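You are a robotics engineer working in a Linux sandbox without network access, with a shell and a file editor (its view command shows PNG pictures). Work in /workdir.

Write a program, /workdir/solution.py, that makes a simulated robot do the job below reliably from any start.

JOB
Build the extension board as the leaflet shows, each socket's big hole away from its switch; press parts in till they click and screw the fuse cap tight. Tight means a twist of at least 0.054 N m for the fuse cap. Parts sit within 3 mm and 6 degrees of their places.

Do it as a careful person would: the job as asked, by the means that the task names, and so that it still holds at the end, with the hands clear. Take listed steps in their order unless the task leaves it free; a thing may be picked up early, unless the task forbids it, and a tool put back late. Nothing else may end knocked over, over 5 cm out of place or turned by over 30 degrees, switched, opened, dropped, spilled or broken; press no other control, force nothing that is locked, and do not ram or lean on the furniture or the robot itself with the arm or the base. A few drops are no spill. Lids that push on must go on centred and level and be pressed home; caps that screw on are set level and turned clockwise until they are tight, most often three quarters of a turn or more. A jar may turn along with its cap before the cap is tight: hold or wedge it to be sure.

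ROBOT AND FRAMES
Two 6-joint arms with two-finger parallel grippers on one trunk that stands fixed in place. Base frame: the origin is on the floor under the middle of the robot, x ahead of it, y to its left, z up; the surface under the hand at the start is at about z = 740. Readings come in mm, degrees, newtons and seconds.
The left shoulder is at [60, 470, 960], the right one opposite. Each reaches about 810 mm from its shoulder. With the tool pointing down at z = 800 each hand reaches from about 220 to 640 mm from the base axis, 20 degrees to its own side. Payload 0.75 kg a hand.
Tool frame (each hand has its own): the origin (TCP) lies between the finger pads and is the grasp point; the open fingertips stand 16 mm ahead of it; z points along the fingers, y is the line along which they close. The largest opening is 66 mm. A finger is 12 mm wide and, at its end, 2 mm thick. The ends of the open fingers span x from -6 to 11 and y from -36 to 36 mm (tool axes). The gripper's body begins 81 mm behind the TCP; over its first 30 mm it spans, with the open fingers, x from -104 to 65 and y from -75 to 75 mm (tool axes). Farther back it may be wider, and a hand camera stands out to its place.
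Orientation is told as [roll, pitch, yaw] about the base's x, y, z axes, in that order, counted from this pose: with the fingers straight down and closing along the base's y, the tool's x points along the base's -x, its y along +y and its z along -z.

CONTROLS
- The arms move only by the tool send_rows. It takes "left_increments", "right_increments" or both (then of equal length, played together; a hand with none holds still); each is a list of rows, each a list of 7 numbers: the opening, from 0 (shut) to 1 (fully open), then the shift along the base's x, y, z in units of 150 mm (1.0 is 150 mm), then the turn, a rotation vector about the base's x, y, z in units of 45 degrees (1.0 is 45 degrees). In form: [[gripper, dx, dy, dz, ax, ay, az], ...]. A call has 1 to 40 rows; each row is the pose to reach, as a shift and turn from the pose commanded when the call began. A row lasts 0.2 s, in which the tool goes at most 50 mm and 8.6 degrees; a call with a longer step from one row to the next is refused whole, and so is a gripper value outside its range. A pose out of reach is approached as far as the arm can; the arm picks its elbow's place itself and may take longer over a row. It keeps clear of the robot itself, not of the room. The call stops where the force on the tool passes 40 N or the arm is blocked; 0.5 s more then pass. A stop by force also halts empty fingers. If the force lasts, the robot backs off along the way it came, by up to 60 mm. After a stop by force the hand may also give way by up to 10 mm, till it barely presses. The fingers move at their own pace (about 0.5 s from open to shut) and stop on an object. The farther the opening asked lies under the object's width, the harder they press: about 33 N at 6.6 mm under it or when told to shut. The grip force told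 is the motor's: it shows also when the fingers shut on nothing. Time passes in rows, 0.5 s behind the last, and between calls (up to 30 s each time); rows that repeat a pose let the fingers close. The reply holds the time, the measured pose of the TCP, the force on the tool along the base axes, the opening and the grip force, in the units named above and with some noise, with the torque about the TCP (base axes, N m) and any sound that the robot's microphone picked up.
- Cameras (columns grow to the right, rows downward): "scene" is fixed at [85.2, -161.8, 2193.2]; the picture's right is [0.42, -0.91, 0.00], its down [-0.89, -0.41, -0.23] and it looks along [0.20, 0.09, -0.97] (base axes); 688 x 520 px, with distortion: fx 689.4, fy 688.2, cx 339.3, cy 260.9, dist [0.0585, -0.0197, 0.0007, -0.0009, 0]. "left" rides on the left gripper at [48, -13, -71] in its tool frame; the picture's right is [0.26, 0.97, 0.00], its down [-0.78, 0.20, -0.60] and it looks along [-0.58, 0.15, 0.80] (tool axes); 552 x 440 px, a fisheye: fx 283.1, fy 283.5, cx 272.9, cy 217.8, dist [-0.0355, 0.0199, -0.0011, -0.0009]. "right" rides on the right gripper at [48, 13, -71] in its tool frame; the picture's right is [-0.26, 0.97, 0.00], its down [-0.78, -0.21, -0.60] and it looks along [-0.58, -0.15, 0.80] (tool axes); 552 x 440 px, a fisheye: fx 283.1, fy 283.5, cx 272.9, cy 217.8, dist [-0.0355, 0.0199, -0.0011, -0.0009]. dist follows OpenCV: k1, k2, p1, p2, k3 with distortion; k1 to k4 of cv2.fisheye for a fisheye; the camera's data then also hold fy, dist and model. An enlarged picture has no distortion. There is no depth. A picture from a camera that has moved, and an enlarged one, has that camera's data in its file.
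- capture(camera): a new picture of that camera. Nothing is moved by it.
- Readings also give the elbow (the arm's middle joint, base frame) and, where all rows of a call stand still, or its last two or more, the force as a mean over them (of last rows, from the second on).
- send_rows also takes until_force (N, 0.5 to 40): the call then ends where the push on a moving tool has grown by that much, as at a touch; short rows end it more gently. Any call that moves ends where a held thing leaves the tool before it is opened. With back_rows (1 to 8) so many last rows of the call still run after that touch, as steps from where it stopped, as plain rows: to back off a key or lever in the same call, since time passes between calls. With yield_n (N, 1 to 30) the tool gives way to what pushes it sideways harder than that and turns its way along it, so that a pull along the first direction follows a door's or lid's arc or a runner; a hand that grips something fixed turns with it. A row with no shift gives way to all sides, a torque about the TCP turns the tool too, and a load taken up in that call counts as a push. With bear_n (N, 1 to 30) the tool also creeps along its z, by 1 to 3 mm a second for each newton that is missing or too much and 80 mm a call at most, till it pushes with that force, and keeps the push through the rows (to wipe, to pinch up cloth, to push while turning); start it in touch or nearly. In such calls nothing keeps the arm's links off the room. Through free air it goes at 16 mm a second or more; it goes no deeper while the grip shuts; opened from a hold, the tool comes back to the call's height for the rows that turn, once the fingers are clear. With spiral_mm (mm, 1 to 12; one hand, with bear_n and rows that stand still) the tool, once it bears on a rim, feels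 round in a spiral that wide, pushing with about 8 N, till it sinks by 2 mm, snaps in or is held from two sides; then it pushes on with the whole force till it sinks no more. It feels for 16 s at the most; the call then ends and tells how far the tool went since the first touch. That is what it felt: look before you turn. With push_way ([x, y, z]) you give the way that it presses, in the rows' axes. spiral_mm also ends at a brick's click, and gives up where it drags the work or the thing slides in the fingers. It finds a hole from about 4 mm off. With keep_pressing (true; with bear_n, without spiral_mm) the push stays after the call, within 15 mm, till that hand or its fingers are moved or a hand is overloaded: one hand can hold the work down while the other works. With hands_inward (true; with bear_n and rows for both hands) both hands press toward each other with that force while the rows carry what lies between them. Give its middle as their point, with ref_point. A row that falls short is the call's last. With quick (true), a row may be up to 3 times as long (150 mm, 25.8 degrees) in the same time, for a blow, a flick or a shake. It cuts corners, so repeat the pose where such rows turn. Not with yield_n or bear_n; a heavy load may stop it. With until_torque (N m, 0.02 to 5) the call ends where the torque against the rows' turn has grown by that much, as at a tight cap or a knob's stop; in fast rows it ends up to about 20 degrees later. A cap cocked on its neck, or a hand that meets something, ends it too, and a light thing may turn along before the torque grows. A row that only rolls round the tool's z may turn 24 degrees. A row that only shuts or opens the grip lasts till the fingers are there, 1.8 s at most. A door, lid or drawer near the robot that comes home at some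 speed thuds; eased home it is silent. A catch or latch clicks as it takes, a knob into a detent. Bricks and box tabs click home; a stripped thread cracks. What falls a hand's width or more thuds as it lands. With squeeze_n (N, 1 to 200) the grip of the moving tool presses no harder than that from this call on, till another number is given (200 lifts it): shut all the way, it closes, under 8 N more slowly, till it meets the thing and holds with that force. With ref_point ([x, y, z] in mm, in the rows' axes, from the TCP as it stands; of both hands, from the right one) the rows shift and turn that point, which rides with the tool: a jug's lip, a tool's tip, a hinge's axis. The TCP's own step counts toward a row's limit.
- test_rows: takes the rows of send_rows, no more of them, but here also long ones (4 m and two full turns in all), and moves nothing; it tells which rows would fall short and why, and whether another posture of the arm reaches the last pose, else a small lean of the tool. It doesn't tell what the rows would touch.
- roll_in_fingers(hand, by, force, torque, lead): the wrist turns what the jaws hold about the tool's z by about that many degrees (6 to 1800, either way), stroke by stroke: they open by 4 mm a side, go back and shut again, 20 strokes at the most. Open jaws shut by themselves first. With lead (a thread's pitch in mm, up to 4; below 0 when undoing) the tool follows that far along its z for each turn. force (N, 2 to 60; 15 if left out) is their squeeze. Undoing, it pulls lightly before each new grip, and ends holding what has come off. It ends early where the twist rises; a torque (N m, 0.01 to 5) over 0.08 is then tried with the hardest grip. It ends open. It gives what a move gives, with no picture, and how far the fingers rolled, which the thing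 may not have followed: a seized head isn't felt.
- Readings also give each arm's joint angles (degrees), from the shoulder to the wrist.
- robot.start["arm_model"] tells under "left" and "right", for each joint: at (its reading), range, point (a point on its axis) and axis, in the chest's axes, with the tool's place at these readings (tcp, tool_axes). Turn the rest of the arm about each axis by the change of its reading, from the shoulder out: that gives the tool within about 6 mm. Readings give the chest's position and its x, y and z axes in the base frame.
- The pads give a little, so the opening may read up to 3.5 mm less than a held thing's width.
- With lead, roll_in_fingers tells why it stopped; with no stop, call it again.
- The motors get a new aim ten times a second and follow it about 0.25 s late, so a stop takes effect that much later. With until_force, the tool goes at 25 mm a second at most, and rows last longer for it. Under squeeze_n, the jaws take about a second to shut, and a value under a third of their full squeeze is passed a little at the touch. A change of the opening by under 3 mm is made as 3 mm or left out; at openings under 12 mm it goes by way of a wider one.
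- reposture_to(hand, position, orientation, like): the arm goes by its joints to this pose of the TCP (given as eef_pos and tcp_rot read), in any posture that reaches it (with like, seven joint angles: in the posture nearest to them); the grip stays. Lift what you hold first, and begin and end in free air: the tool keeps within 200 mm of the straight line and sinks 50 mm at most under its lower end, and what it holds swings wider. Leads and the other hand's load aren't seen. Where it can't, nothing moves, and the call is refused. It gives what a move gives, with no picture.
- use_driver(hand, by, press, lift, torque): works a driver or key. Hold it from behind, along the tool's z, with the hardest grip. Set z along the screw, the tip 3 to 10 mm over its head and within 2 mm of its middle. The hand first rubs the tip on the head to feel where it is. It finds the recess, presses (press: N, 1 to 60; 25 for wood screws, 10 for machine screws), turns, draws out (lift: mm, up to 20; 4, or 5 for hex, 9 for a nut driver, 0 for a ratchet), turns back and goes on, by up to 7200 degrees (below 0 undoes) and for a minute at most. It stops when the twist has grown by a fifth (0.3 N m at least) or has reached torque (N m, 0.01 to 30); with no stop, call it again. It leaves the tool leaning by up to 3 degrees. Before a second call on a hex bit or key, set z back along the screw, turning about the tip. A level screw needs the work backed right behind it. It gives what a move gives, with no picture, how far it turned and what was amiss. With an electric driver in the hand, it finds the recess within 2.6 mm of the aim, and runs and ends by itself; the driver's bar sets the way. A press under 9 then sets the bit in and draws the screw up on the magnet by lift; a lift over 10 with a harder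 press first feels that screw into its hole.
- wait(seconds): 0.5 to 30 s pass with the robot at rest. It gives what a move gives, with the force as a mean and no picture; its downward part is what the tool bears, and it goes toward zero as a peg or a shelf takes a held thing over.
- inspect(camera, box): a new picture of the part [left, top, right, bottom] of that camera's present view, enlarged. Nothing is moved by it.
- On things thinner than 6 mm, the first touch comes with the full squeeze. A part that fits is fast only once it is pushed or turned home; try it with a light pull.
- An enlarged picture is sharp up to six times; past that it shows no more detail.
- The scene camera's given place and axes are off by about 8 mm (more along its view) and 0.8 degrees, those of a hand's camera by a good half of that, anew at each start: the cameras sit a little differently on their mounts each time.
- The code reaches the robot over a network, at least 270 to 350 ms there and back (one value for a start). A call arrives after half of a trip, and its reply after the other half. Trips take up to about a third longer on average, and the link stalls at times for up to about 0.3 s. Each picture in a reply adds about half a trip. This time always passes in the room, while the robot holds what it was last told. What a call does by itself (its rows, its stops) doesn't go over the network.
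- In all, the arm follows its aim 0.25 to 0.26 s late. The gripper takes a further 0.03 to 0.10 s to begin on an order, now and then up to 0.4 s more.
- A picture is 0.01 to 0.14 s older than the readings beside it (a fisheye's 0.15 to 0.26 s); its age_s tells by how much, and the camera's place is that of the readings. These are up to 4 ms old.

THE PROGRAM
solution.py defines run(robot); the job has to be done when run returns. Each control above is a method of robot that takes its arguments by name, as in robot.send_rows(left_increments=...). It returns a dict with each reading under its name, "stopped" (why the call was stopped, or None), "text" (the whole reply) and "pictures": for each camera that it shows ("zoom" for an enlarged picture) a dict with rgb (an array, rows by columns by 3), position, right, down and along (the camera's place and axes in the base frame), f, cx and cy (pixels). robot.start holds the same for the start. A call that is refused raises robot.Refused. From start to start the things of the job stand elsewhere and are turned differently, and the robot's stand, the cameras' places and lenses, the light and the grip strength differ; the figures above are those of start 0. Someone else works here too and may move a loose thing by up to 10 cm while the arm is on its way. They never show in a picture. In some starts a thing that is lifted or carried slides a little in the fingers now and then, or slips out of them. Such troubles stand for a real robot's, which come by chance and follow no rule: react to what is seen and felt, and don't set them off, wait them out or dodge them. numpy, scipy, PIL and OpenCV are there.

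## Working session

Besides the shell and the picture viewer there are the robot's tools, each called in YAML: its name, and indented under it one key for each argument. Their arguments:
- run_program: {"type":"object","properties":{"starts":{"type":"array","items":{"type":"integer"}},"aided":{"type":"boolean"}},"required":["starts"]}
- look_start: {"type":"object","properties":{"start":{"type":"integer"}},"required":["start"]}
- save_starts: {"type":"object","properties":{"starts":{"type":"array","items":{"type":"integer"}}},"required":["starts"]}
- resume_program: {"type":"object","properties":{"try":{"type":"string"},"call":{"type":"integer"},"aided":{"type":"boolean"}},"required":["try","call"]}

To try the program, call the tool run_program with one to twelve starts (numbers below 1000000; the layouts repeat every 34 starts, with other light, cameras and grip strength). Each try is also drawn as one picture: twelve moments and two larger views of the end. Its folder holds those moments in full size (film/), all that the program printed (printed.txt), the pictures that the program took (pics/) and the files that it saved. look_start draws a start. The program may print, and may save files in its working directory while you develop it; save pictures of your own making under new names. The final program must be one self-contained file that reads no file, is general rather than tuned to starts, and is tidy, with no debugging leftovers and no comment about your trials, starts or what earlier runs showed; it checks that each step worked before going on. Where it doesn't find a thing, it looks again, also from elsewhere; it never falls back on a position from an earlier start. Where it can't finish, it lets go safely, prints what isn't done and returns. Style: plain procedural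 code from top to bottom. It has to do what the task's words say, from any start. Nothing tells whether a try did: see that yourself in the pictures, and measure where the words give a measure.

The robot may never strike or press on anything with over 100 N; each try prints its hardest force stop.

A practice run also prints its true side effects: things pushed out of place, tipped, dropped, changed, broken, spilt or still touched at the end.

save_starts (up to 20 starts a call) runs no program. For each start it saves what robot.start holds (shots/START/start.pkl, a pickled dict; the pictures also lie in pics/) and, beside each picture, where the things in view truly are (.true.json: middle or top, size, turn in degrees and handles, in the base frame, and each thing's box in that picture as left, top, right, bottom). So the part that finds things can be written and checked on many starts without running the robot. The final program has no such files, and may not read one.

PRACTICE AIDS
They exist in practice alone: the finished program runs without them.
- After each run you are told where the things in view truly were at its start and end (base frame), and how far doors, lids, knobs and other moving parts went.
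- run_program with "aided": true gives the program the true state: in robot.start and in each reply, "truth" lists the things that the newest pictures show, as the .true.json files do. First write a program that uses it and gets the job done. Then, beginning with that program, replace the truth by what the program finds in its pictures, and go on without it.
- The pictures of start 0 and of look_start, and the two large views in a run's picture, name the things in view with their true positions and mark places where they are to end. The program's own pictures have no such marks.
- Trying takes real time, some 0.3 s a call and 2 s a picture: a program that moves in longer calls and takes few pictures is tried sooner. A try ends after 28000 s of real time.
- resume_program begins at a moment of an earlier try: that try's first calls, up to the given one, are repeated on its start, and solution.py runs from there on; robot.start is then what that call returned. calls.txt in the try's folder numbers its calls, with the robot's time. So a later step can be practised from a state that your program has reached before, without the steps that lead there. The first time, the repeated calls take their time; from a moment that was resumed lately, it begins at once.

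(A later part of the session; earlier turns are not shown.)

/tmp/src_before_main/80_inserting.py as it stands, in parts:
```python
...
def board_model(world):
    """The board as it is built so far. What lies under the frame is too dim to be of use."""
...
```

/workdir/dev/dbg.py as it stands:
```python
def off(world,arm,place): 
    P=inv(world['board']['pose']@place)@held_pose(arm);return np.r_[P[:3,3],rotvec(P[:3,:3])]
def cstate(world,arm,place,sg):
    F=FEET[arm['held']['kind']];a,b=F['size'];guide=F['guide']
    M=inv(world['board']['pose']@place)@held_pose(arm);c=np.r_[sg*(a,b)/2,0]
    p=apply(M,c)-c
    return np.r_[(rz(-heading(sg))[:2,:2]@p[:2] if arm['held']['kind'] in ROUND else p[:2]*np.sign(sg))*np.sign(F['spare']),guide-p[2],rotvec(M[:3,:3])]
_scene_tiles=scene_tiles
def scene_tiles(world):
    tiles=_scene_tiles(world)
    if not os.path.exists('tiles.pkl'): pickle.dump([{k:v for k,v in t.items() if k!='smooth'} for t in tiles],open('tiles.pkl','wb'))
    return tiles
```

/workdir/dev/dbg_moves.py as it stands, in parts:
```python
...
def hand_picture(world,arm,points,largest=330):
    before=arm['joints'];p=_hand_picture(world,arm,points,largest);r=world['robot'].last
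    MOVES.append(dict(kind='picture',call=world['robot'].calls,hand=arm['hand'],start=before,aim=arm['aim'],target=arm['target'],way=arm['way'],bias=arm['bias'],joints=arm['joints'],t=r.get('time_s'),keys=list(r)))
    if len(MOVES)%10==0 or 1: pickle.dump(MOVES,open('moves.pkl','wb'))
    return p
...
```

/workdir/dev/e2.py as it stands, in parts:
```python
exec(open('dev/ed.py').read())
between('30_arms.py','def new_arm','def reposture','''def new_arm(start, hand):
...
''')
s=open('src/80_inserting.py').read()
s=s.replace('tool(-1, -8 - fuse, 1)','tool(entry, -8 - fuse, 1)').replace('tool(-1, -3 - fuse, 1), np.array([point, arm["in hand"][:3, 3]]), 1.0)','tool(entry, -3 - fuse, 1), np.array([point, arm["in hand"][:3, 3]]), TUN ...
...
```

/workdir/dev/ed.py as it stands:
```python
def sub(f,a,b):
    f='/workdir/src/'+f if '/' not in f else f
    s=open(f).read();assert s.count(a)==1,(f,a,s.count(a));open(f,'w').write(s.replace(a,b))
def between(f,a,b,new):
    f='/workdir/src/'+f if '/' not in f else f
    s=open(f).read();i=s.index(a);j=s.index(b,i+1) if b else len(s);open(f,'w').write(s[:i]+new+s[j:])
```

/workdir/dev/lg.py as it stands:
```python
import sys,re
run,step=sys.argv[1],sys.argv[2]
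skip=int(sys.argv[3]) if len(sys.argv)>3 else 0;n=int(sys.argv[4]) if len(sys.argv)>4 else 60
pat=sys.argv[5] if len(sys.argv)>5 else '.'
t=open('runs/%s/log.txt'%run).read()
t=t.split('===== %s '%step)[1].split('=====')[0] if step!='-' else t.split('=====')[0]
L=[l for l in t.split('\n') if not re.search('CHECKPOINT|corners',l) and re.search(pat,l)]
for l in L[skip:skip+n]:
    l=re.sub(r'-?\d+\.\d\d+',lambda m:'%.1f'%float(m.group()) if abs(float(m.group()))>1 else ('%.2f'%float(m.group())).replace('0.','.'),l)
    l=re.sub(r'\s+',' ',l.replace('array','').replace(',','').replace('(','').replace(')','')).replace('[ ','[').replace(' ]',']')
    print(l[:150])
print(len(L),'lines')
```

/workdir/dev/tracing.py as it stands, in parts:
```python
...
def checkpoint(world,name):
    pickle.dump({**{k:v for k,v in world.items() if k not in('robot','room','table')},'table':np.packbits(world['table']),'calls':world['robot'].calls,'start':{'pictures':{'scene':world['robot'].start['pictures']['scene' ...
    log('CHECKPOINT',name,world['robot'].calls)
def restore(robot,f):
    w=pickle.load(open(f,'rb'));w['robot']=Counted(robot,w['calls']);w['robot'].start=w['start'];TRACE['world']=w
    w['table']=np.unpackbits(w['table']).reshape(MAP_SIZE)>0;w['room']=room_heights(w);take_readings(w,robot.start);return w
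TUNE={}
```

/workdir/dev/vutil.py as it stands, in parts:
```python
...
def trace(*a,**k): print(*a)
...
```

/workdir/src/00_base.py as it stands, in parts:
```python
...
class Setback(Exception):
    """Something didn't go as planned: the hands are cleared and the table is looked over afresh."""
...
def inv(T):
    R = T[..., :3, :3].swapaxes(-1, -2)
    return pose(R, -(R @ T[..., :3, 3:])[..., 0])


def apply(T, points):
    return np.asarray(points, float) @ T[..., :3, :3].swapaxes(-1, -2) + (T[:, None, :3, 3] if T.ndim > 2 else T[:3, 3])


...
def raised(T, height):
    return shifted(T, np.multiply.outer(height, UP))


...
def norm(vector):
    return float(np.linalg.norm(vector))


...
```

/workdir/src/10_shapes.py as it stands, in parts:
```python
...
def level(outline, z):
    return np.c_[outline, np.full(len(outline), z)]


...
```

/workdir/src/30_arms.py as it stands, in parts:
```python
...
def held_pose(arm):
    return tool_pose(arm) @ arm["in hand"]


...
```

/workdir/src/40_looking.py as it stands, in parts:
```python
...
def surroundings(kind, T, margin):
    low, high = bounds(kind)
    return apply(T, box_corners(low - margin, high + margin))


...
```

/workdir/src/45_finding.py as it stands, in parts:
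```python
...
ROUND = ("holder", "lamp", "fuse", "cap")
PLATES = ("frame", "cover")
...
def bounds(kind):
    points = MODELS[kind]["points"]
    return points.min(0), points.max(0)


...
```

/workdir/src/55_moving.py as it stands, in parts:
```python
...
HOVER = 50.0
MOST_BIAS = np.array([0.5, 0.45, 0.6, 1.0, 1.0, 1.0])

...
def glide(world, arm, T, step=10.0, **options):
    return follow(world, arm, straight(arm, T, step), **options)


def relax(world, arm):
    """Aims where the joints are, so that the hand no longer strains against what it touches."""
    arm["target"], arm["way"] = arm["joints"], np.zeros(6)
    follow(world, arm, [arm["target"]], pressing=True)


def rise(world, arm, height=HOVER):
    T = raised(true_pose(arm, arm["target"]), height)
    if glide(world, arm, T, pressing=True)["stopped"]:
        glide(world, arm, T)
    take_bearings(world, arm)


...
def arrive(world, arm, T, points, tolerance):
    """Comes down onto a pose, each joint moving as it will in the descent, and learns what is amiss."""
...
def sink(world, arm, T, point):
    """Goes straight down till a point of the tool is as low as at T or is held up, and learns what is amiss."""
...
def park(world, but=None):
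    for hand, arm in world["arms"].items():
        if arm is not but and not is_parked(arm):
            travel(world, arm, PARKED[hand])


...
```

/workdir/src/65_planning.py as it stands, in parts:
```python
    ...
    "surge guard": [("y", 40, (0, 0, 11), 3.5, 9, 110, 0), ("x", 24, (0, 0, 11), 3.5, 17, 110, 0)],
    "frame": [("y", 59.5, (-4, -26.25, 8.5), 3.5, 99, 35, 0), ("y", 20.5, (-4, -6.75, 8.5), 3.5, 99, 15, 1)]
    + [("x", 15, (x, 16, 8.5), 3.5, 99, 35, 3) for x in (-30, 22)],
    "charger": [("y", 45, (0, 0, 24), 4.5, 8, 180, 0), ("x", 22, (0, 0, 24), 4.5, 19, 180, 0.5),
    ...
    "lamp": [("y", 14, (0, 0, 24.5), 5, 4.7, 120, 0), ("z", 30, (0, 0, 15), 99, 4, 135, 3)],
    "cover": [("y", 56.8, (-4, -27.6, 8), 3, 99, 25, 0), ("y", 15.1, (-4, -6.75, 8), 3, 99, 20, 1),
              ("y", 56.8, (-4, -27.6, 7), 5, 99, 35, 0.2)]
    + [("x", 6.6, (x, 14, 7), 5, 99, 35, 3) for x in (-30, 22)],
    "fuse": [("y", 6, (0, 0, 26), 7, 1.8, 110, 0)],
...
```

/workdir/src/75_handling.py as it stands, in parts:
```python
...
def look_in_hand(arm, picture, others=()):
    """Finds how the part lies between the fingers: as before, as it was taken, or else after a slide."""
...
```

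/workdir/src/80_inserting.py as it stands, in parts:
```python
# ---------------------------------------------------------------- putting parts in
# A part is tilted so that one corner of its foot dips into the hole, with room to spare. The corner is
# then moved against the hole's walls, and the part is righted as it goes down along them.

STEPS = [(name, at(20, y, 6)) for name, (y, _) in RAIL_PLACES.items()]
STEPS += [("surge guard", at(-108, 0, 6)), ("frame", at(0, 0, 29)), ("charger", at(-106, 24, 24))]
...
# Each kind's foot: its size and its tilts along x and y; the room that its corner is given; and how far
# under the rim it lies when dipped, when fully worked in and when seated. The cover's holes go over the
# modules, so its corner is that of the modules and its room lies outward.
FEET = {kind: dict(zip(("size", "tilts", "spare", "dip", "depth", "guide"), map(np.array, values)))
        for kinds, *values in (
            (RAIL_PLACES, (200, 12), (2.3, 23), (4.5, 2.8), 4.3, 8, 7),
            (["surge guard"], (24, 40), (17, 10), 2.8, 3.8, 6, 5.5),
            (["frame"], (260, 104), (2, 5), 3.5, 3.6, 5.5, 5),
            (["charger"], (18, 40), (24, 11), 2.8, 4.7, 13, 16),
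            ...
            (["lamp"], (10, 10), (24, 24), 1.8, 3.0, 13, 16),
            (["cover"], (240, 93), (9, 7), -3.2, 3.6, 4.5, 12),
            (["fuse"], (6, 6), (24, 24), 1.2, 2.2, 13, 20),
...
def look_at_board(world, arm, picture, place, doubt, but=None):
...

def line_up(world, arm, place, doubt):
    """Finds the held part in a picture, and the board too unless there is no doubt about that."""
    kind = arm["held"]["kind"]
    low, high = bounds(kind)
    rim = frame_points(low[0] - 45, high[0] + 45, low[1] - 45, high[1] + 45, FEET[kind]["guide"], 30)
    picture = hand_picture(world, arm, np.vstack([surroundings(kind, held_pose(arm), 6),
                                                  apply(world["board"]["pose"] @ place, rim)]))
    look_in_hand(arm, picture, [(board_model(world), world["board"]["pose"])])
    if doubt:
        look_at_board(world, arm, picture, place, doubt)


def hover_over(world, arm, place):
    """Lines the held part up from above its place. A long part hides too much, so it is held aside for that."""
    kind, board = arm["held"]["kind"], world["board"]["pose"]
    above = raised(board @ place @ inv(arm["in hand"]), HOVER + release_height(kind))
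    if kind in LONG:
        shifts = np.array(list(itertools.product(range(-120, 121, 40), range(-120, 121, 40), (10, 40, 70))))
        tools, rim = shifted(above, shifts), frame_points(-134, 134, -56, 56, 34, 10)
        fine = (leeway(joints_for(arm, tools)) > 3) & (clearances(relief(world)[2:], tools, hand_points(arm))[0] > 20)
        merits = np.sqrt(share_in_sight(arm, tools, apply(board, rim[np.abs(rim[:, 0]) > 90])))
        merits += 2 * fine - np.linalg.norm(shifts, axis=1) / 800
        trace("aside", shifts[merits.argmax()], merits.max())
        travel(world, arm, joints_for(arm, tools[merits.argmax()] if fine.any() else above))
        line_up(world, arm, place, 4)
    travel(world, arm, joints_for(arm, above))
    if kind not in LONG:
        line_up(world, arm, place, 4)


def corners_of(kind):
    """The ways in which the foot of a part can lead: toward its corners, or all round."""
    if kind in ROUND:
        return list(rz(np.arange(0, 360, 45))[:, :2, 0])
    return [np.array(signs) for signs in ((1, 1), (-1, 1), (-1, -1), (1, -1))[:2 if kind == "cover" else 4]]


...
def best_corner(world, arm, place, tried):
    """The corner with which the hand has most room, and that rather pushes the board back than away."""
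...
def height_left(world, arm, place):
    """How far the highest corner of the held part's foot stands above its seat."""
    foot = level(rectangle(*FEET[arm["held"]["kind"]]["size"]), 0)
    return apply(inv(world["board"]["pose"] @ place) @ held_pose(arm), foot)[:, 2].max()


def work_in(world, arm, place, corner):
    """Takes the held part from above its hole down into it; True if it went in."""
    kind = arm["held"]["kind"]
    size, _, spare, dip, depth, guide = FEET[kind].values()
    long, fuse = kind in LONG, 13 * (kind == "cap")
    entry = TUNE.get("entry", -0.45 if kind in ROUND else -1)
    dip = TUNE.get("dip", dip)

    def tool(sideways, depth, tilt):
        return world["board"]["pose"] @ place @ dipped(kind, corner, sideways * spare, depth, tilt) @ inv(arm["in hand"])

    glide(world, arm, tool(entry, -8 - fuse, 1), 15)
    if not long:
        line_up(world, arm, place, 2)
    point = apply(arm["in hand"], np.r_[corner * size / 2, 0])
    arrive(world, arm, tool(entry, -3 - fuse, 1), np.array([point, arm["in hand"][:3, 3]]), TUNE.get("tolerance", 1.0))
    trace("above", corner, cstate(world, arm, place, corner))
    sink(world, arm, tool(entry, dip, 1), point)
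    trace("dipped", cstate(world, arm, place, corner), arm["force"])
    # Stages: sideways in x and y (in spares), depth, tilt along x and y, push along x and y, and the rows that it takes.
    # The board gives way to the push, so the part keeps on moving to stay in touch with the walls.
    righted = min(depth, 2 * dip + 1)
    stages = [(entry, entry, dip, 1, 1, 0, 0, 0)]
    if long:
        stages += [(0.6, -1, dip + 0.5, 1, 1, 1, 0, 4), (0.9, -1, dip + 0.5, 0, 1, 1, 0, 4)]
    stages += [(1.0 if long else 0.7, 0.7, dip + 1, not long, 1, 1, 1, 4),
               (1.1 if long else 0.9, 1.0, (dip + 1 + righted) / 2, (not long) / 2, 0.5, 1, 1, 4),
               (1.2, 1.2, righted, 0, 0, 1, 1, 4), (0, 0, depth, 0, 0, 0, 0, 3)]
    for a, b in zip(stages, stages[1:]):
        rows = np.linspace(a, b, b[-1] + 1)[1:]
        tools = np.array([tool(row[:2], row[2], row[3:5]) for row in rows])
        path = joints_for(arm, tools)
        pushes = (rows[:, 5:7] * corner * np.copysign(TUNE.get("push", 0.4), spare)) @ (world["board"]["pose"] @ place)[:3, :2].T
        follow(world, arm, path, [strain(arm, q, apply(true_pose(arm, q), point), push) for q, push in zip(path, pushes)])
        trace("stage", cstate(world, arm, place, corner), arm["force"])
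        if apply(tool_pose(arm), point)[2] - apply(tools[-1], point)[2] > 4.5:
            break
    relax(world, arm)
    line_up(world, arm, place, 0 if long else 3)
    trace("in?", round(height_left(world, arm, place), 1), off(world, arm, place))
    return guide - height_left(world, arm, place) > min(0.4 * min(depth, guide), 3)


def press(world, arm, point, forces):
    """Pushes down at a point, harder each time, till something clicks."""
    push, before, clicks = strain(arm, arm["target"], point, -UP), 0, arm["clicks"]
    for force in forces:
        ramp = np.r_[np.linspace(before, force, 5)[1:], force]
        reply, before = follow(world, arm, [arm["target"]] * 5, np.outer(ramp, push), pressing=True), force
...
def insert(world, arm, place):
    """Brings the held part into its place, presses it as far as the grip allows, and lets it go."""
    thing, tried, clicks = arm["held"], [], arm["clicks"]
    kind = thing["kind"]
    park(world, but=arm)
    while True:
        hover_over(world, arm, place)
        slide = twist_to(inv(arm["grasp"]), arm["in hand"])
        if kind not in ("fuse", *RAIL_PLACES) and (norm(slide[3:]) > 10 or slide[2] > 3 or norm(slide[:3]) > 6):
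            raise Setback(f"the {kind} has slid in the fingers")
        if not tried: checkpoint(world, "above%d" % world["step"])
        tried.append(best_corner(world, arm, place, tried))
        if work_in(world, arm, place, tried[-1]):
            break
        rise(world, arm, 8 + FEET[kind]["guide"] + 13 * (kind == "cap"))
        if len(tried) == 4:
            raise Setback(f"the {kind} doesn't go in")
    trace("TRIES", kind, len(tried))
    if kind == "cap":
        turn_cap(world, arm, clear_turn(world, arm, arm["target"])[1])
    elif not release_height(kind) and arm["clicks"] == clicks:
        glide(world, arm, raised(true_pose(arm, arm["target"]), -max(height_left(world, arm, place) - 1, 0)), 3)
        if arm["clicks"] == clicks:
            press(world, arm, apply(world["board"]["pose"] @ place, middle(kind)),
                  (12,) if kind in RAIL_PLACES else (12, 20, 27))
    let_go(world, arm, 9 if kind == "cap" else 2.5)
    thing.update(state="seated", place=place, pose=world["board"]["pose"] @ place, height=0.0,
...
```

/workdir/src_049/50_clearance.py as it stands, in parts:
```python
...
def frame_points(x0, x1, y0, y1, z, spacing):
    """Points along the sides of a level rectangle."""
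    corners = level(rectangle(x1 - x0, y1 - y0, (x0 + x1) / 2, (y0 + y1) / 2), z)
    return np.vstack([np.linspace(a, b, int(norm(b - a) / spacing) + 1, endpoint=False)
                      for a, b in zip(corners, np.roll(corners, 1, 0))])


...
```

```bash
cd /workdir && cat src/45_finding.py src/50_clearance.py
```

```text
# ---------------------------------------------------------------- finding things on the table

COUNTS = {kind: 4 if kind in ("socket", "switch") else 1 for kind in MODELS}
LEAFLET_WIDTH = 430
STANDING = ("loose", "seated")
ROUND = ("holder", "lamp", "fuse", "cap")
PLATES = ("frame", "cover")
LONG = (*RAIL_PLACES, *PLATES)
# How each kind can rest: (tilt, turn about its own axis before the tilt), the usual way first.
RESTS = {kind: [(0, 0)] for kind in MODELS} | {kind: [(0, 0), (81.6, 90)] for kind in RAIL_PLACES} | {
    "switch": [(82.9, 0), (0, 0), (81.1, 90), (180, 0)],
    "charger": [(82.9, 0), (0, 0), (81.1, 90), (180, 0)],
    "socket": [(0, 0), (180, 0), (76, 0), (76, 180), (81.1, 90), (81.1, -90)],
    "surge guard": [(0, 0), (90, 0), (90, 90)],
    "holder": [(90, 0), (0, 0)], "lamp": [(90, 0), (0, 0), (180, 0)], "fuse": [(90, 0)], "cap": [(0, 0), (90, 0)]}


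def bounds(kind):
    points = MODELS[kind]["points"]
    return points.min(0), points.max(0)


def middle(kind):
    return np.mean(bounds(kind), 0)


def resting(kind, rest):
    """The pose of a part that rests on z = 0, with its middle over the origin."""
    R = ry(rest[0]) @ rz(rest[1])
    lowest = 0 if kind == "frame" else (MODELS[kind]["points"] @ R[2]).min()
    return pose(R, (*-(R @ middle(kind))[:2], -lowest))


def centre_of(thing):
    return apply(thing["pose"], middle(thing["kind"]))


def tint(rgb):
    """How colours differ from the bare table's, in brightness and in hue."""
    return (np.sqrt(rgb / COLOURS["table"]) - 1).astype(np.float32) @ OPPONENT


def sharpened(contrast):
    """Weakens what has soft edges, as shadows have."""
    return contrast - 0.7 * cv2.GaussianBlur(contrast, (0, 0), 3, borderType=cv2.BORDER_CONSTANT)


def table_spot(view, pixel):
    eye = view["pose"][:3, 3]
    return eye[:2] - (pixel - view["centre"])[..., ::-1] * (eye[2] - TABLE) / view["f"]


def add_contrast(view):
    """Takes the light and the table's own colour out of a top view, and marks the table's top in it."""
    size = view["rgb"].shape[1::-1]
    small = cv2.resize(view["smooth"], None, fx=1 / 6, fy=1 / 6, interpolation=cv2.INTER_AREA) + 1
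    covered = cv2.resize(view["covered"] * 1.0, small.shape[1::-1], interpolation=cv2.INTER_AREA) > 0.99
    table = np.median(small[covered], 0)
    covered &= np.linalg.norm(tint(small / table * COLOURS["table"])[..., 1:], axis=2) < 0.1
    for tolerance in (0.3, 0.15, 0.1, 0.07):
        bare = (covered & (np.linalg.norm(tint(small / table * COLOURS["table"]), axis=2) < tolerance))[..., None]
        table = ((cv2.GaussianBlur(small * bare, (0, 0), 8) + 1e-3 * table)
                 / (cv2.GaussianBlur(np.float32(bare), (0, 0), 8)[..., None] + 1e-3))
    top = cv2.convexHull(cv2.findNonZero(cv2.morphologyEx(np.uint8(bare), cv2.MORPH_OPEN, np.ones((5, 5)))))
    view["on table"] = cv2.fillConvexPoly(np.zeros(size[::-1], np.uint8), top * 6 + 3, 1)
    view["contrast"] = tint(view["smooth"] / cv2.resize(table, size) * COLOURS["table"]) * view["covered"][..., None]
    return view


def template(view, model, T, border):
    """A part's expected contrast, the pixels that count (it and a border), and their window."""
    pixels = project(view, apply(T, model["points"]))[0]
    window = (*(pixels.min(0) - border - 1).astype(int), *(pixels.max(0) + border + 2).astype(int))
    _, faces, colours, _, _ = draw(view, [(model, T)], window)
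    mask = cv2.dilate(np.float32(faces > 0), cv2.getStructuringElement(cv2.MORPH_ELLIPSE, (2 * border + 1,) * 2))
    return cv2.GaussianBlur(tint(colours)[faces], (0, 0), 0.8) * mask[..., None], mask, window


def crop(image, window):
    x0, y0, x1, y1 = window
    return cv2.warpAffine(image, np.float32([[1, 0, -x0], [0, 1, -y0]]), (int(x1 - x0), int(y1 - y0)),
                          flags=cv2.INTER_NEAREST)


def likeness(view, model, T):
    """1 where the view shows just this part in this pose, 0 where it shows bare table."""
    expected, mask, window = template(view, model, T, 3)
    seen = crop(view["contrast"], window) * mask[..., None]
    expected *= np.maximum(crop(np.float32(view["covered"]), window), 0.5)[..., None]
    return 2 * np.sum(seen * expected) / (np.sum(seen ** 2) + np.sum(expected ** 2))


def candidates(view, model, rest, yaws):
    """Poses at which templates of a part in this resting pose match the view, the best first."""
    size = np.ptp(model["points"], axis=0)
    scale = 4 if size[1] > 100 else 3 if size[0] > 100 else 2
    contrast = sharpened(cv2.resize(view["contrast"], None, fx=1 / scale, fy=1 / scale, interpolation=cv2.INTER_AREA))
    coarse = {"f": view["f"] / scale, "centre": (view["centre"] + 0.5) / scale - 0.5, "pose": view["pose"]}
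    energy = (contrast ** 2).sum(2)
    allowed = cv2.resize(cv2.erode(view["on table"], np.ones((13, 13))), energy.shape[::-1],
                         interpolation=cv2.INTER_NEAREST)
    cell = int(coarse["f"] * min(8 / size[2], 0.5))
    found = []
    for v in range(0, energy.shape[0], cell):
        for u in range(0, energy.shape[1], cell):
            shape = np.array(energy[v:v + cell, u:u + cell].shape[::-1])
            if (energy * allowed)[max(v - 8, 0):v + cell + 8, max(u - 8, 0):u + cell + 8].max() < 0.05:
                continue
            spot = table_spot(coarse, (u, v) + shape // 2)
            scores = []
            for yaw in yaws:
                expected, mask, window = template(coarse, model, at(*spot, TABLE, yaw) @ rest, 2)
                expected = sharpened(expected) * mask[..., None]
                window = window + np.r_[-(shape // 2), shape - 1 - shape // 2]
                cross = cv2.matchTemplate(crop(contrast, window), expected, cv2.TM_CCORR)
                power = cv2.matchTemplate(crop(energy, window), mask, cv2.TM_CCORR)
                scores.append(2 * cross / (power + np.sum(expected ** 2)))
            best = np.max(scores, 0) * allowed[v:v + cell, u:u + cell]
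            for row, column in np.argwhere((best > 0.3) & (best == cv2.dilate(best, np.ones((9, 9))))):
                spot = table_spot(coarse, np.array([u + column, v + row]))
                yaw = yaws[np.argmax([score[row, column] for score in scores])]
                found.append((best[row, column], at(*spot, TABLE, yaw) @ rest))
    return [T for _, T in sorted(found, key=lambda match: -match[0])]


def lookalikes(kind, T):
    """This pose and those that look much like it."""
    if kind == "socket":
        return list(T @ pose(rz([0, 90, 180, 270])))
    if kind == "block":
        return list(T @ pose(rz([0, 180])))
    if kind in ("charger", "switch") and abs(T[2, 2]) < 0.7:
        pivot = pose(p=apply(T, (0, 0, 8 if kind == "charger" else 22)))
        return [T, pivot @ pose(rz(180)) @ inv(pivot) @ T]
    return [T]


def matches(view, kind, model, rest, count):
    """The best few places of a part in a view, fitted to the edges there: (merit, pose) for each."""
    size = np.ptp(model["points"], axis=0)
    yaws = np.arange(0, 180 if kind in (*RAIL_PLACES, "surge guard") and rest[0] == 0 else 360,
                     360 if kind in ROUND and rest[0] % 180 == 0 else 15 if size[0] < 100 else 3 if size[1] < 20 else 6)
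    tried = []
    for T in candidates(view, model, resting(kind, rest), yaws):
        if len(tried) < count and all(norm((T - other)[:3, 3]) > size[0] / 5 + 4 for other in tried):
            tried.append(T)
    fits = [refine(view, model, T, T, spread((5, 5, 2), (1, 1, 8)), reaches=(6, 3, 2))
            for rough in tried for T in lookalikes(kind, rough)]
    if size[0] > 100:
        fits += [locate(view, model, T, spread((3, 3, 1), (0.6, 0.6, 2)), reaches=(3, 2)) for T in tried]
    return [((likeness(view, model, fit["pose"]) + fit["score"]) / 2, fit["pose"]) for fit in fits if fit]


def settled(kind, T, eye):
    """The nearest pose in which a part rests on the table, along the line of sight."""
    rest = min((resting(kind, rest) for rest in RESTS[kind]), key=lambda rest: rest_error(kind, rest, T))
    centre, height = apply(T, middle(kind)), TABLE + apply(rest, middle(kind))[2]
    centre = eye + (centre - eye) * (height - eye[2]) / (centre[2] - eye[2])
    if kind in ROUND:
        yaw = heading(T[:3, 2]) if abs(rest[2, 2]) < 0.5 else 0
    else:
        yaw = heading((T[:3, :3] @ rest[:3, :3].T)[:, 0])
    return at(*centre[:2], TABLE, yaw) @ rest


def rest_error(kind, rest, T):
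    return abs(rest[2, 2] - T[2, 2]) if kind in ROUND else norm(rest[2, :3] - T[2, :3])


def cover_up(view, outline):
    """Blanks what is explained already, so that no other part is found in it."""
    hull = cv2.convexHull(np.rint(outline).astype(np.int32))
    cv2.fillConvexPoly(view["contrast"], hull, (0, 0, 0))
    cv2.polylines(view["contrast"], [hull], True, (0, 0, 0), 3)


def silhouette(view, thing):
    return project(view, apply(thing["pose"], MODELS[thing["kind"]]["points"]))[0]


def find_leaflet(view):
    """The middle of the leaflet's foot, with x pointing behind it: the nearest long edge with light behind."""
    light = cv2.blur(view["contrast"][..., 0], (5, 1))
    edge = np.float32(np.roll(light, 2, 0) - np.roll(light, -2, 0) > 0.06)
    lines = []
    for yaw in np.arange(-20, 20, 0.5):
        x, y = np.mgrid[540:820, -500:800]
        spots = apply(at(0, 0, TABLE, yaw), np.stack([x, y, 0 * x], -1))
        cover = cv2.blur(cv2.remap(edge, project(view, spots)[0].astype(np.float32), None, cv2.INTER_NEAREST),
                         (LEAFLET_WIDTH, 1), borderType=cv2.BORDER_CONSTANT)
        lines += [(cover[k].max(), at(0, 0, TABLE, yaw) @ at(x[k, 0], y[0, cover[k].argmax()], 0))
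                  for k in np.argsort(-cover.max(1))[:12]]
    best = max(cover for cover, _ in lines)
    if best < 0.5:
        raise Setback("the leaflet isn't to be seen")
    return min((foot for cover, foot in lines if cover > 0.92 * best), key=lambda foot: foot[0, 3])


def fence_off(world, view):
    """Nothing is looked for at the wall, nor on or behind the leaflet, which shows all the parts."""
    side = LEAFLET_WIDTH / 2
    leaflet = apply(world["leaflet"], [(x, y, z) for x, z in ((5, 0), (400, 0), (75, 140)) for y in (-side, side)])
    wall = box_corners((0, world["wall"] - 20, TABLE), (1000, world["wall"] + 500, TABLE))
    for outline in (leaflet, wall):
        cv2.fillConvexPoly(view["on table"], cv2.convexHull(np.rint(project(view, outline)[0]).astype(np.int32)), 0)


def find_things(view, wanted, rests=1):
    """Finds up to so many of each kind, in so many ways of resting. Large kinds could hide small ones."""
    found = []
    for kinds in (["shell"], ["cover", "frame", "block"], [*RAIL_PLACES, "socket"],
                  ["surge guard", "switch", "holder", "charger", "lamp", "cap"], ["fuse"]):
        ranked = [(merit, T, kind, likeness(view, MODELS[kind], T))
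                  for kind in kinds if wanted.get(kind) for rest in RESTS[kind][:rests]
                  for merit, T in matches(view, kind, MODELS[kind], rest, wanted[kind] + 11)]
        for merit, T, kind, whole in sorted(ranked, key=lambda match: -match[0]):
            lacking = sum(thing["kind"] == kind for thing in found) < wanted[kind]
            if lacking and merit > (0.55 if kind == "shell" else 0.6) and likeness(view, MODELS[kind], T) > whole - 0.1:
                found.append({"kind": kind, "pose": settled(kind, T, view["pose"][:3, 3]), "state": "loose",
                              "doubted": merit < 0.8, "merit": merit})
                cover_up(view, silhouette(view, found[-1]))
    return found


# ---------------------------------------------------------------- keeping clear of things
# The room is a map of heights with cells of 1 mm. What clears it stays clear when raised.

MAP_LOW, MAP_SIZE = np.array([100, -720]), np.array([820, 1600])
MARGINS = (2, 5, 10)
OVERHEAD = {"f": 1e6, "centre": np.zeros(2),
            "pose": pose(np.array([[0, 1, 0], [1, 0, 0], [0, 0, -1.0]]), (*MAP_LOW, TABLE + 1e6))}


def frame_points(x0, x1, y0, y1, z, spacing):
    """Points along the sides of a level rectangle."""
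    corners = level(rectangle(x1 - x0, y1 - y0, (x0 + x1) / 2, (y0 + y1) / 2), z)
    return np.vstack([np.linspace(a, b, int(norm(b - a) / spacing) + 1, endpoint=False)
                      for a, b in zip(corners, np.roll(corners, 1, 0))])


def finger_points(heights, spacing):
    """Points on both fingers when they are shut."""
    half = np.vstack([frame_points(*(np.interp(-z, -FINGER[:, 0], FINGER[:, k]) for k in (1, 2, 3, 4)), z, spacing)
                      for z in heights]) + (0, 0.01, 0)
    return np.vstack([half, half * (1, -1, 1)])


FINGERTIP = np.array([2.8, 0, 16])
TIP_POINTS = finger_points((16, 12, 8, 3, -3, -9, -14), 7)
ROOT_POINTS = finger_points((-24, -35, -50, -65), 20)
BODY_POINTS = np.vstack([frame_points(*section, 18) for section in (
    (-35, 30, -75, 75, -81), (-35, 30, -75, 75, -115), (30, 66, -34, 34, -70), (30, 66, -34, 34, -97),
    (-104, -70, -23, 23, -88), (-117, -70, -23, 23, -108), (-110, -60, -23, 23, -135),
    (-40, 40, -40, 40, -160), (-40, 40, -45, 45, -210))])


def opened(points, opening):
    return points + np.sign(points[:, 1:2]) * (0, opening / 2, 0)


def room_heights(world):
    """The table, the robot's stand, the wall and the leaflet."""
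    x, y = np.ogrid[:MAP_SIZE[0], :MAP_SIZE[1]]
    x, y = x + MAP_LOW[0], y + MAP_LOW[1]
    heights = np.full(MAP_SIZE, TABLE, np.float32)
    stand = np.mean([apply(arm["foot"], SHOULDERS[hand]) for hand, arm in world["arms"].items()], 0)
    heights[(x < stand[0] + 118) & (np.abs(y - stand[1]) < 620)] = 834
    heights[np.hypot(x - stand[0], np.abs(y - stand[1]) - 470) < 115] = 940
    foot = world["leaflet"]
    behind, along = ((x - foot[0, 3]) * foot[0, k] + (y - foot[1, 3]) * foot[1, k] for k in (0, 1))
    sheet = (behind > -6) & (np.abs(along) < LEAFLET_WIDTH / 2 + 15)
    heights[sheet] = TABLE + np.minimum((behind[sheet] + 10) / np.tan(27 * DEG), 280)
    heights[:, y[0] > world["wall"]] = 2000
    return heights


def relief(world, without=()):
    """The heights of the room and its things, grown sideways by each of the margins."""
    things = [(MODELS[thing["kind"]], thing["pose"]) for thing in world["things"]
              if thing["state"] in STANDING and not any(thing is other for other in without)]
    nearness = draw(OVERHEAD, things, (0, 0, *MAP_SIZE[::-1]))[0].astype(float)
    heights = np.maximum(world["room"], TABLE + 1e6 - 1 / np.maximum(nearness, 1e-9)).astype(np.float32)
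    maps = []
    for step in np.diff((0, *MARGINS)):
        heights = cv2.dilate(heights, cv2.getStructuringElement(cv2.MORPH_ELLIPSE, (2 * int(step) + 1,) * 2))
        maps.append(heights)
    return maps


def clearances(maps, poses, points):
    """For each map and each pose, how high the lowest of these points stays above the map."""
    gaps = np.zeros((len(maps), len(poses)), np.float32)
    points = points.T.astype(np.float32)
    for first in range(0, len(poses), 2000):
        T = poses[first:first + 2000].astype(np.float32)
        x, y, z = (T[:, k, :3] @ points + T[:, k, 3:] for k in range(3))
        cells = (np.clip((x + np.float32(0.5 - MAP_LOW[0])).astype(np.int32), 0, MAP_SIZE[0] - 1) * MAP_SIZE[1]
                 + np.clip((y + np.float32(0.5 - MAP_LOW[1])).astype(np.int32), 0, MAP_SIZE[1] - 1))
        for k, heights in enumerate(maps):
            gaps[k, first:first + 2000] = (z - heights.take(cells)).min(1)
    return gaps


def near_stand(arm, q, points):
    """True where the robot, by its own reckoning, would not let these points come so near to its stand."""
    X = apply(forward(arm["hand"], q), points)
    return ((X[..., 0] < 183) & (X[..., 2] < 840)).any(-1)


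def hand_points(arm):
    """Points on the whole hand and on what it holds."""
    points = [opened(TIP_POINTS, arm["opening"]), opened(ROOT_POINTS, arm["opening"]), BODY_POINTS]
    if arm["held"]:
        low, high = bounds(arm["held"]["kind"])
        points += [apply(arm["in hand"], frame_points(low[0], high[0], low[1], high[1], z, 12))
                   for z in (low[2], high[2])]
    return np.vstack(points)
```

```bash
cd /workdir && python3 - <<'E'
exec(open('dev/ed.py').read())
f='src/80_inserting.py'
sub(f,'''# A part is tilted so that one corner of its foot dips into the hole, with room to spare. The corner is
# then moved against the hole's walls, and the part is righted as it goes down along them.
''','''# A part is tilted so that one corner of its foot dips into the hole, with room to spare. The corner is
# then moved against the hole's walls, and the part is righted as it goes down along them. The frame and
# the cover are guided over too short a way for that, so they are lined up closely and lowered level.
''')
sub(f,'''# under the rim it lies when dipped, when fully worked in and when seated. The cover's holes go over the
# modules, so its corner is that of the modules and its room lies outward.''','''# under the rim it lies when dipped, when fully worked in and when seated. The cap goes over its neck, so
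# its foot is that neck and its room lies outward.''')
sub(f,'(["frame"], (260, 104), (2, 5), 3.5, 3.6, 5.5, 5),','(["frame"], (260, 104), (0, 0), 0, 0, 4.5, 5),')
sub(f,'(["cover"], (240, 93), (9, 7), -3.2, 3.6, 4.5, 12),','(["cover"], (240, 93), (0, 0), 0, 0, 3.5, 12),')
between(f,'def line_up(','def hover_over(','''def line_up(world, arm, place, doubt):
    """Finds both the held part and the board in a picture."""
    kind = arm["held"]["kind"]
    low, high = bounds(kind)
    rim = frame_points(low[0] - 45, high[0] + 45, low[1] - 45, high[1] + 45, FEET[kind]["guide"], 30)
    picture = hand_picture(world, arm, np.vstack([surroundings(kind, held_pose(arm), 6),
                                                  apply(world["board"]["pose"] @ place, rim)]))
    look_in_hand(arm, picture, [(board_model(world), world["board"]["pose"])])
    look_at_board(world, arm, picture, place, doubt)


''')
sub(f,'''    return [np.array(signs) for signs in ((1, 1), (-1, 1), (-1, -1), (1, -1))[:2 if kind == "cover" else 4]]''','''    return list(np.array([(1, 1), (-1, 1), (-1, -1), (1, -1)]))''')
sub(f,'''def work_in(world, arm, place, corner):
    """Takes the held part from above its hole down into it; True if it went in."""
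''','''def lower_in(world, arm, place):
    """Takes the held plate level down into its place, from where it has come to rest just above it."""
    foot = FEET[arm["held"]["kind"]]

    def tool(depth):
        return raised(world["board"]["pose"] @ place, foot["guide"] - depth) @ inv(arm["in hand"])

    glide(world, arm, tool(-9), 15)
    line_up(world, arm, place, 2)
    arrive(world, arm, tool(-3.5), apply(arm["in hand"], [(-100, 0, 0), (100, 0, 0)]), TUNE.get("tolerance", 0.7))
    trace("above", off(world, arm, place))
    sink(world, arm, tool(foot["depth"]), arm["in hand"][:3, 3])
    trace("lowered", off(world, arm, place))


def work_in(world, arm, place, corner):
    """Takes the held part from above its hole down into it, with this corner leading."""
''')
sub(f,'''    relax(world, arm)
    line_up(world, arm, place, 0 if long else 3)
    trace("in?", round(height_left(world, arm, place), 1), off(world, arm, place))
    return guide - height_left(world, arm, place) > min(0.4 * min(depth, guide), 3)
''','''    relax(world, arm)


def has_entered(world, arm, place):
    """True if the held part is seen over its seat, with all of its foot under the rim."""
    line_up(world, arm, place, 3)
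    foot = FEET[arm["held"]["kind"]]
    trace("in?", round(height_left(world, arm, place), 1), off(world, arm, place))
    return (foot["guide"] - height_left(world, arm, place) > min(0.4 * min(foot["depth"], foot["guide"]), 3)
            and norm((held_pose(arm) - world["board"]["pose"] @ place)[:2, 3]) < 3.5)
''')
sub(f,'''    thing, tried, clicks = arm["held"], [], arm["clicks"]
    kind = thing["kind"]
    park(world, but=arm)
    while True:
''','''    thing, tried, clicks = arm["held"], [], arm["clicks"]
    kind = thing["kind"]
    park(world, but=arm)
    for attempt in range(5):
''')
sub(f,'''        if not tried: checkpoint(world, "above%d" % world["step"])
        tried.append(best_corner(world, arm, place, tried))
        if work_in(world, arm, place, tried[-1]):
            break
        rise(world, arm, 8 + FEET[kind]["guide"] + 13 * (kind == "cap"))
        if len(tried) == 4:
            raise Setback(f"the {kind} doesn't go in")
    trace("TRIES", kind, len(tried))
''','''        if not attempt: checkpoint(world, "above%d" % world["step"])
        if kind in PLATES:
            lower_in(world, arm, place)
        else:
            tried.append(best_corner(world, arm, place, tried))
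            work_in(world, arm, place, tried[-1])
        if has_entered(world, arm, place):
            break
        rise(world, arm, 8 + FEET[kind]["guide"] + 13 * (kind == "cap"))
    else:
        raise Setback(f"the {kind} doesn't go in")
    trace("TRIES", kind, attempt + 1)
''')
sub(f,'''    entry = TUNE.get("entry", -0.45 if kind in ROUND else -1)
    dip = TUNE.get("dip", dip)
''','''    entry = -0.45 if kind in ROUND else -1
''')
sub(f,'TUNE.get("tolerance", 1.0)','1.0')
sub(f,'TUNE.get("push", 0.4)','0.4')
f='src/65_planning.py'
sub(f,'''    "frame": [("y", 59.5, (-4, -26.25, 8.5), 3.5, 99, 35, 0), ("y", 20.5, (-4, -6.75, 8.5), 3.5, 99, 15, 1)]
    + [("x", 15, (x, 16, 8.5), 3.5, 99, 35, 3) for x in (-30, 22)],''','''    "frame": [("y", 20.5, (-4, -6.75, 8.5), 6, 99, 10, 0), ("y", 59.5, (-4, -26.25, 8.5), 3.5, 99, 35, 3.5)]
    + [("x", 15, (x, 16, 8.5), 6, 99, 35, 2) for x in (-30, 22)],''')
sub(f,'''    "cover": [("y", 56.8, (-4, -27.6, 8), 3, 99, 25, 0), ("y", 15.1, (-4, -6.75, 8), 3, 99, 20, 1),
              ("y", 56.8, (-4, -27.6, 7), 5, 99, 35, 0.2)]
    + [("x", 6.6, (x, 14, 7), 5, 99, 35, 3) for x in (-30, 22)],''','''    "cover": [("y", 56.8, (-4, -27.6, 8), 5, 99, 35, 0), ("y", 15.1, (-4, -6.75, 8), 4.5, 99, 20, 1)]
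    + [("x", 6.6, (x, 14, 8), 5, 99, 35, 3) for x in (-30, 22)],''')
sub('src/55_moving.py','MOST_BIAS = np.array([0.5, 0.45, 0.6, 1.0, 1.0, 1.0])','MOST_BIAS = np.array([0.5, 0.6, 0.9, 1.0, 1.0, 1.0])')
E
cat > dev/r_peck.py <<'E'
def run(robot):
    world=restore(robot,CK)
    arm=[a for a in world['arms'].values() if a['held']][0];place=arm['place'];kind=arm['held']['kind'];guide=FEET[kind]['guide']
    for rep in range(8):
        lower_in(world,arm,place)
        trace('RESULT',has_entered(world,arm,place))
        rise(world,arm,20)
        hover_over(world,arm,place)
CK='/workdir/runs/054_start7/ck_above4.pkl'
E
./build.sh dev/dbg.py dev/r_peck.py; cat src/60_calibrating.py; cut -c1-200 runs/054_start23/log.txt | head -30
```

```text
# ---------------------------------------------------------------- calibrating the arms on the shell
# An arm's errors: six joint offsets, the shift and tilt of its foot, the shift and turn of its camera.

ERROR_SIZES = np.array([2.5, 1.5, 1.5, 4, 4, 4, 20, 20, 6, 0.4, 0.4, 4, 4, 4, 0.5, 0.5, 0.5])


def with_errors(arm, errors):
    shoulder, eye = pose(p=SHOULDERS[arm["hand"]]), pose(p=arm["camera"][:3, 3])
    return {"offsets": errors[:6], "foot": nudged(shoulder, np.r_[errors[6:11], 0]) @ inv(shoulder),
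            "lens error": nudged(eye, errors[11:]) @ inv(eye)}


def seen_at(arm, errors, view):
    """Where a view puts the shell if the arm has these errors."""
    trial = {**arm, **with_errors(arm, errors)}
    return true_pose(trial, view["joints"]) @ trial["lens error"] @ view["shell"]


def sensitivity(arm, errors, view):
    T = seen_at(arm, errors, view)
    return np.array([twist_to(T, seen_at(arm, errors + step, view)) for step in np.eye(17) * 0.01]).T / 0.01


def fit_errors(arm, errors, views, shell):
    """The errors that best explain the views, their covariance and each view's misfit."""
    for _ in range(4):
        information, pull, misfits = np.diag(ERROR_SIZES ** -2), -errors / ERROR_SIZES ** 2, []
        for view in views:
            J, residual = sensitivity(arm, errors, view), twist_to(seen_at(arm, errors, view), shell)
            weight = np.linalg.inv(2 * view["covariance"] + spread(0.4, 0.08))
            misfits.append(residual @ weight @ residual)
            weight /= 1 + misfits[-1] / 20 * (len(views) > 4)
            information += J.T @ weight @ J
            pull += J.T @ weight @ residual
        errors = errors + np.linalg.solve(information, pull)
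    return errors, np.linalg.inv(information), np.array(misfits)


def calibrate(world, arm):
    """Looks at the shell in many postures, till enough views agree on the arm's errors."""
    shell, maps = world["board"]["pose"], relief(world)
    park(world, but=arm)
    choices = []
    for x, distance in ((-50, 200), (50, 200), (0, 280), (0, 400)):
        q, lines = viewpoints(arm, maps, apply(shell, (x, 0, 20)), distance)
        choices += list(q[(lines[:, 2] < -np.cos(55 * DEG)) & (np.abs(q[:, 5]) < 130) & (np.abs(q[:, 3]) < 90)])
    choices = np.array(choices)
    errors, covariance, views, misfits = np.zeros(17), np.diag(ERROR_SIZES ** 2), [], []
    novelty = -np.abs(choices - np.median(choices, 0)).sum(1)
    for attempt in range(18):
        travel(world, arm, choices[novelty.argmax()])
        apart = np.linalg.norm((choices - choices[novelty.argmax()]) * (3, 3, 2, 1, 1.5, 0.6), axis=1)
        novelty = np.minimum(novelty, apart) if attempt else apart
        picture = hand_picture(world, arm, surroundings("shell", shell, 12 if len(views) > 3 else 40), 1000)
        view = {"joints": arm["joints"], "shell": picture["mounted"] @ inv(picture["pose"]) @ shell}
        J = sensitivity(arm, errors, view)
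        fit = locate(picture, MODELS["shell"], shell, J @ covariance @ J.T + spread(2, 0.5), [fingers(arm)])
        if fit and fit["score"] > 0.55:
            fit = refine(picture, MODELS["shell"], fit["pose"], fit["pose"], spread(20, 5), [fingers(arm)], (3, 2))
            view.update(shell=picture["mounted"] @ inv(picture["pose"]) @ fit["pose"], covariance=fit["covariance"])
            views.append(view)
            errors, covariance, misfits = fit_errors(arm, errors, views, shell)
            arm.update(with_errors(arm, errors))
            trace("view", arm["hand"], arm["joints"].round(), round(fit["score"], 2), misfits.round(), picture=picture, fits=[fit])
        if np.sum(np.less(misfits, 30)) >= 11:
            trace("errors", errors, np.sqrt(np.diag(covariance)))
            return
    raise Setback(f"the {arm['hand']} camera's views of the shell don't agree")


[10] [('shell', (0.76)), ('cover', (0.89)), ('block', (0.86)), ('frame', (0.85)), ('socket', (0.92)), ('socket', (0.9)), ('live rail', (0.88)), ('earth rail', (0.86)), ('socket', (0.86)), ('socket', (
[12] view left [-41.  28.  86.  -0.  67.  -1.] 0.72 [0.] #1
[14] view left [-96. -20. 155.  76.  59.  12.] 0.79 [0. 0.] #2
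[17] view left [  6. -18. 149. -80.  54. -78.] 0.8 [2. 1. 0.] #3
[19] view left [ -1.  55.  37. -56. 113. -73.] 0.8 [3. 1. 1. 1.] #4
[22] view left [-92.  46.  57.  55. 101. 127.] 0.76 [3. 1. 0. 1. 1.] #5
[24] view left [-34. -19. 122.  -4.  48. 108.] 0.76 [3. 1. 1. 1. 1. 1.] #6
[26] view left [-57.  53.  29.  11. 109. -74.] 0.78 [4. 1. 1. 2. 1. 1. 2.] #7
[28] view left [ -61.  -11.  111.   13.   53. -126.] 0.85 [4. 2. 1. 2. 1. 1. 2. 2.] #8
[30] view left [  7.  18. 103. -56.  87. -15.] 0.76 [4. 2. 1. 2. 1. 1. 2. 2. 3.] #9
[33] view left [-66.  23. 115.  78.  32. 127.] 0.82 [3. 2. 1. 3. 1. 2. 2. 2. 2. 2.] #10
[35] view left [-93.  20.  94.  41.  88. -42.] 0.8 [3. 2. 1. 3. 1. 2. 2. 2. 2. 2. 0.] #11
[35] errors [-0.42  0.2  -0.44  0.51  1.39 -0.24  5.54  3.68  0.    0.04  0.02  3.28  5.31 -0.04  0.07  0.37 -0.08] [0.11 0.12 0.06 0.02 0.04 0.51 0.77 0.67 0.77 0.08 0.09 0.41 0.58 0.44 0.07 0.06 0.4
[38] view right [55. 46. 55.  1. 64. -5.] 0.78 [0.] #12
[40] view right [ 82.   5. 122. -88.  35. -88.] 0.81 [6. 1.] #13
[43] view right [ 35.   4. 124.  88.  38.  25.] 0.8 [19.  1.  3.] #14
[46] view right [  95.   59.   28.  -60.   95. -110.] 0.75 [20.  1.  3.  1.] #15
[47] ROBOT send_rows right hand out of reach, approached as far as the arm can: row 1 (row 1: the arm would meet the other arm; short by 14.0 mm and 4.0 degrees)
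[48] view right [  95.   60.   29.  -60.   95. -109.] 0.79 [26.  1.  2.  2.  2.] #16
[50] ROBOT send_rows right hand out of reach, approached as far as the arm can: row 1 (row 1: the arm would meet the other arm; short by 20.0 mm and 6.0 degrees)
[51] view right [  95.   60.   29.  -60.   95. -109.] 0.76 [27.  0.  2.  3.  1.  1.] #17
[53] ROBOT send_rows right hand out of reach, approached as far as the arm can: row 1 (row 1: the arm would meet the other arm; short by 25.0 mm and 4.0 degrees)
[54] view right [  95.   60.   29.  -60.   95. -109.] 0.81 [27.  1.  2.  3.  1.  1.  1.] #18
[56] ROBOT send_rows right hand out of reach, approached as far as the arm can: row 1 (row 1: the arm would meet the other arm; short by 30.0 mm and 3.0 degrees)
[57] view right [  95.   60.   29.  -60.   95. -109.] 0.8 [27.  1.  2.  3.  1.  2.  1.  0.] #19
[59] ROBOT send_rows right hand out of reach, approached as far as the arm can: row 1 (row 1: the arm would meet the other arm; short by 7.0 mm and 4.0 degrees)
[60] view right [  95.   59.   28.  -59.   95. -109.] 0.8 [27.  1.  2.  3.  1.  1.  1.  0.  0.] #20
Setback: it found no way there; nothing moved.
Setback: it found no way there; nothing moved.
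Setback: it found no way there; nothing moved.
```

resume_program:
  try: "054_start7"
  call: 449

```text
start 7: the program ran to its end; ended at 1218 s after 185 calls; force stops 0; side effects: xb frame is still touched; picture: runs/060_start7/film.png
truly, at the start (base frame, mm): board shell middle [435.0, 30.0, 757.0], turned -90.0 degrees; earth rail middle [365.0, 325.0, 748.0], turned -85.0 degrees; neutral rail middle [320.0, 340.0, 748.0], turned -90.0 degrees; live rail middle [259.0, 336.0, 748.0], turned -106.0 degrees; cartridge fuse middle [545.0, -25.0, 760.0], turned -90.0 degrees; surge guard middle [349.0, -269.0, 748.0], turned 135.0 degrees; grid frame middle [562.0, 414.0, 746.0], turned -142.0 degrees; socket module middle [264.0, 183.0, 754.0], turned 180.0 degrees; switch module middle [343.0, -183.0, 751.0], turned -41.0 degrees; socket module middle [331.0, 95.0, 754.0], turned -133.0 degrees; switch module middle [606.0, -204.0, 751.0], turned 24.0 degrees; socket module middle [250.0, 108.0, 754.0], turned 179.0 degrees; switch module middle [289.0, -306.0, 751.0], turned 83.0 degrees; socket module middle [310.0, -48.0, 754.0], turned -66.0 degrees; switch module middle [238.0, -22.0, 751.0], turned 90.0 degrees; charging module middle [270.0, -188.0, 751.0], turned 132.0 degrees
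truly, at the end (base frame, mm): board shell middle [437.0, 29.0, 757.0], turned -90.0 degrees; earth rail middle [464.0, 9.0, 754.0], turned 90.0 degrees; neutral rail middle [437.0, 10.0, 754.0], turned 90.0 degrees; live rail middle [410.0, 10.0, 754.0], turned -90.0 degrees; cartridge fuse middle [545.0, -25.0, 760.0], turned -90.0 degrees; surge guard middle [437.0, 137.0, 754.0], turned -89.0 degrees; grid frame middle [435.0, 30.0, 823.0], turned -90.0 degrees; socket module middle [264.0, 183.0, 754.0], turned 180.0 degrees; switch module middle [343.0, -183.0, 751.0], turned -41.0 degrees; socket module middle [331.0, 95.0, 754.0], turned -133.0 degrees; switch module middle [606.0, -204.0, 751.0], turned 24.0 degrees; socket module middle [250.0, 108.0, 754.0], turned 179.0 degrees; switch module middle [289.0, -306.0, 751.0], turned 83.0 degrees; socket module middle [310.0, -48.0, 754.0], turned -66.0 degrees; switch module middle [238.0, -22.0, 751.0], turned 90.0 degrees; charging module middle [270.0, -188.0, 751.0], turned 132.0 degrees
```

```bash
cd /workdir && python3 dev/lg.py 060_start7 - 0 100 'above|lowered|in\?|RESULT|ROBOT' | tr '\n' ' ' | sed 's/RESULT \(True\|False\)/\1\n/g'
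```

```text
[459] above [-.04 1.1 8.4 .42 .08 .15]  [462] lowered [.23 .72 2.2 .14 -.12 -.12]  [466] in? 1.1 [0.3 .51 .92 -.19 .02 .07]  [466] True
  [483] above [-1.5 -1.4 7.3 -.21 .42 -.06]  [486] lowered [.44 .67 1.6 .09 -.17 .17]  [490] in? 1.3 [.28 0.3 .95 -.38 0. .28]  [490] True
  [507] above [-2. -2.1 5.2 -.57 .52 -.18]  [510] lowered [-.46 .59 1.2 .02 .22 .03]  [514] in? 1.9 [-.02 0.2 1.1 -0.5 .16 0.4]  [514] True
  [531] above [-0.1 .24 8.0 -.13 -.03 .19]  [534] lowered [.24 .49 1.1 -.02 -.03 .01]  [538] in? 1.2 [.36 .52 .99 -.13 .05 0.1]  [538] True
  [554] above [.33 .85 6.7 .02 -.11 -.06]  [557] lowered [.47 1.5 2.9 .02 -.21 .05]  [561] in? 2.2 [.31 0.4 1.1 -1.1 -.03 .25]  [561] True
  [576] above [.58 -.43 9.5 -.06 -.04 -.08]  [579] lowered [.01 .46 1.6 .15 -.13 -.04]  [583] in? 1.4 [.17 .66 .94 -.24 .11 -.07]  [583] True
  [598] above [-.21 .09 8.3 -.09 -.04 -.13]  [601] lowered [.16 0.8 1.8 .12 -.23 -0.1]  [605] in? 1.8 [-.05 .53 1.4 .16 -.12 .05]  [605] True
  [621] above [.43 .48 10.4 .12 -.24 .11]  [623] lowered [-.01 .63 2.2 .14 -.23 .04]  [627] in? 2.4 [.11 .53 1.5 .05 -.39 .12]  [627] True
  32 lines 
```

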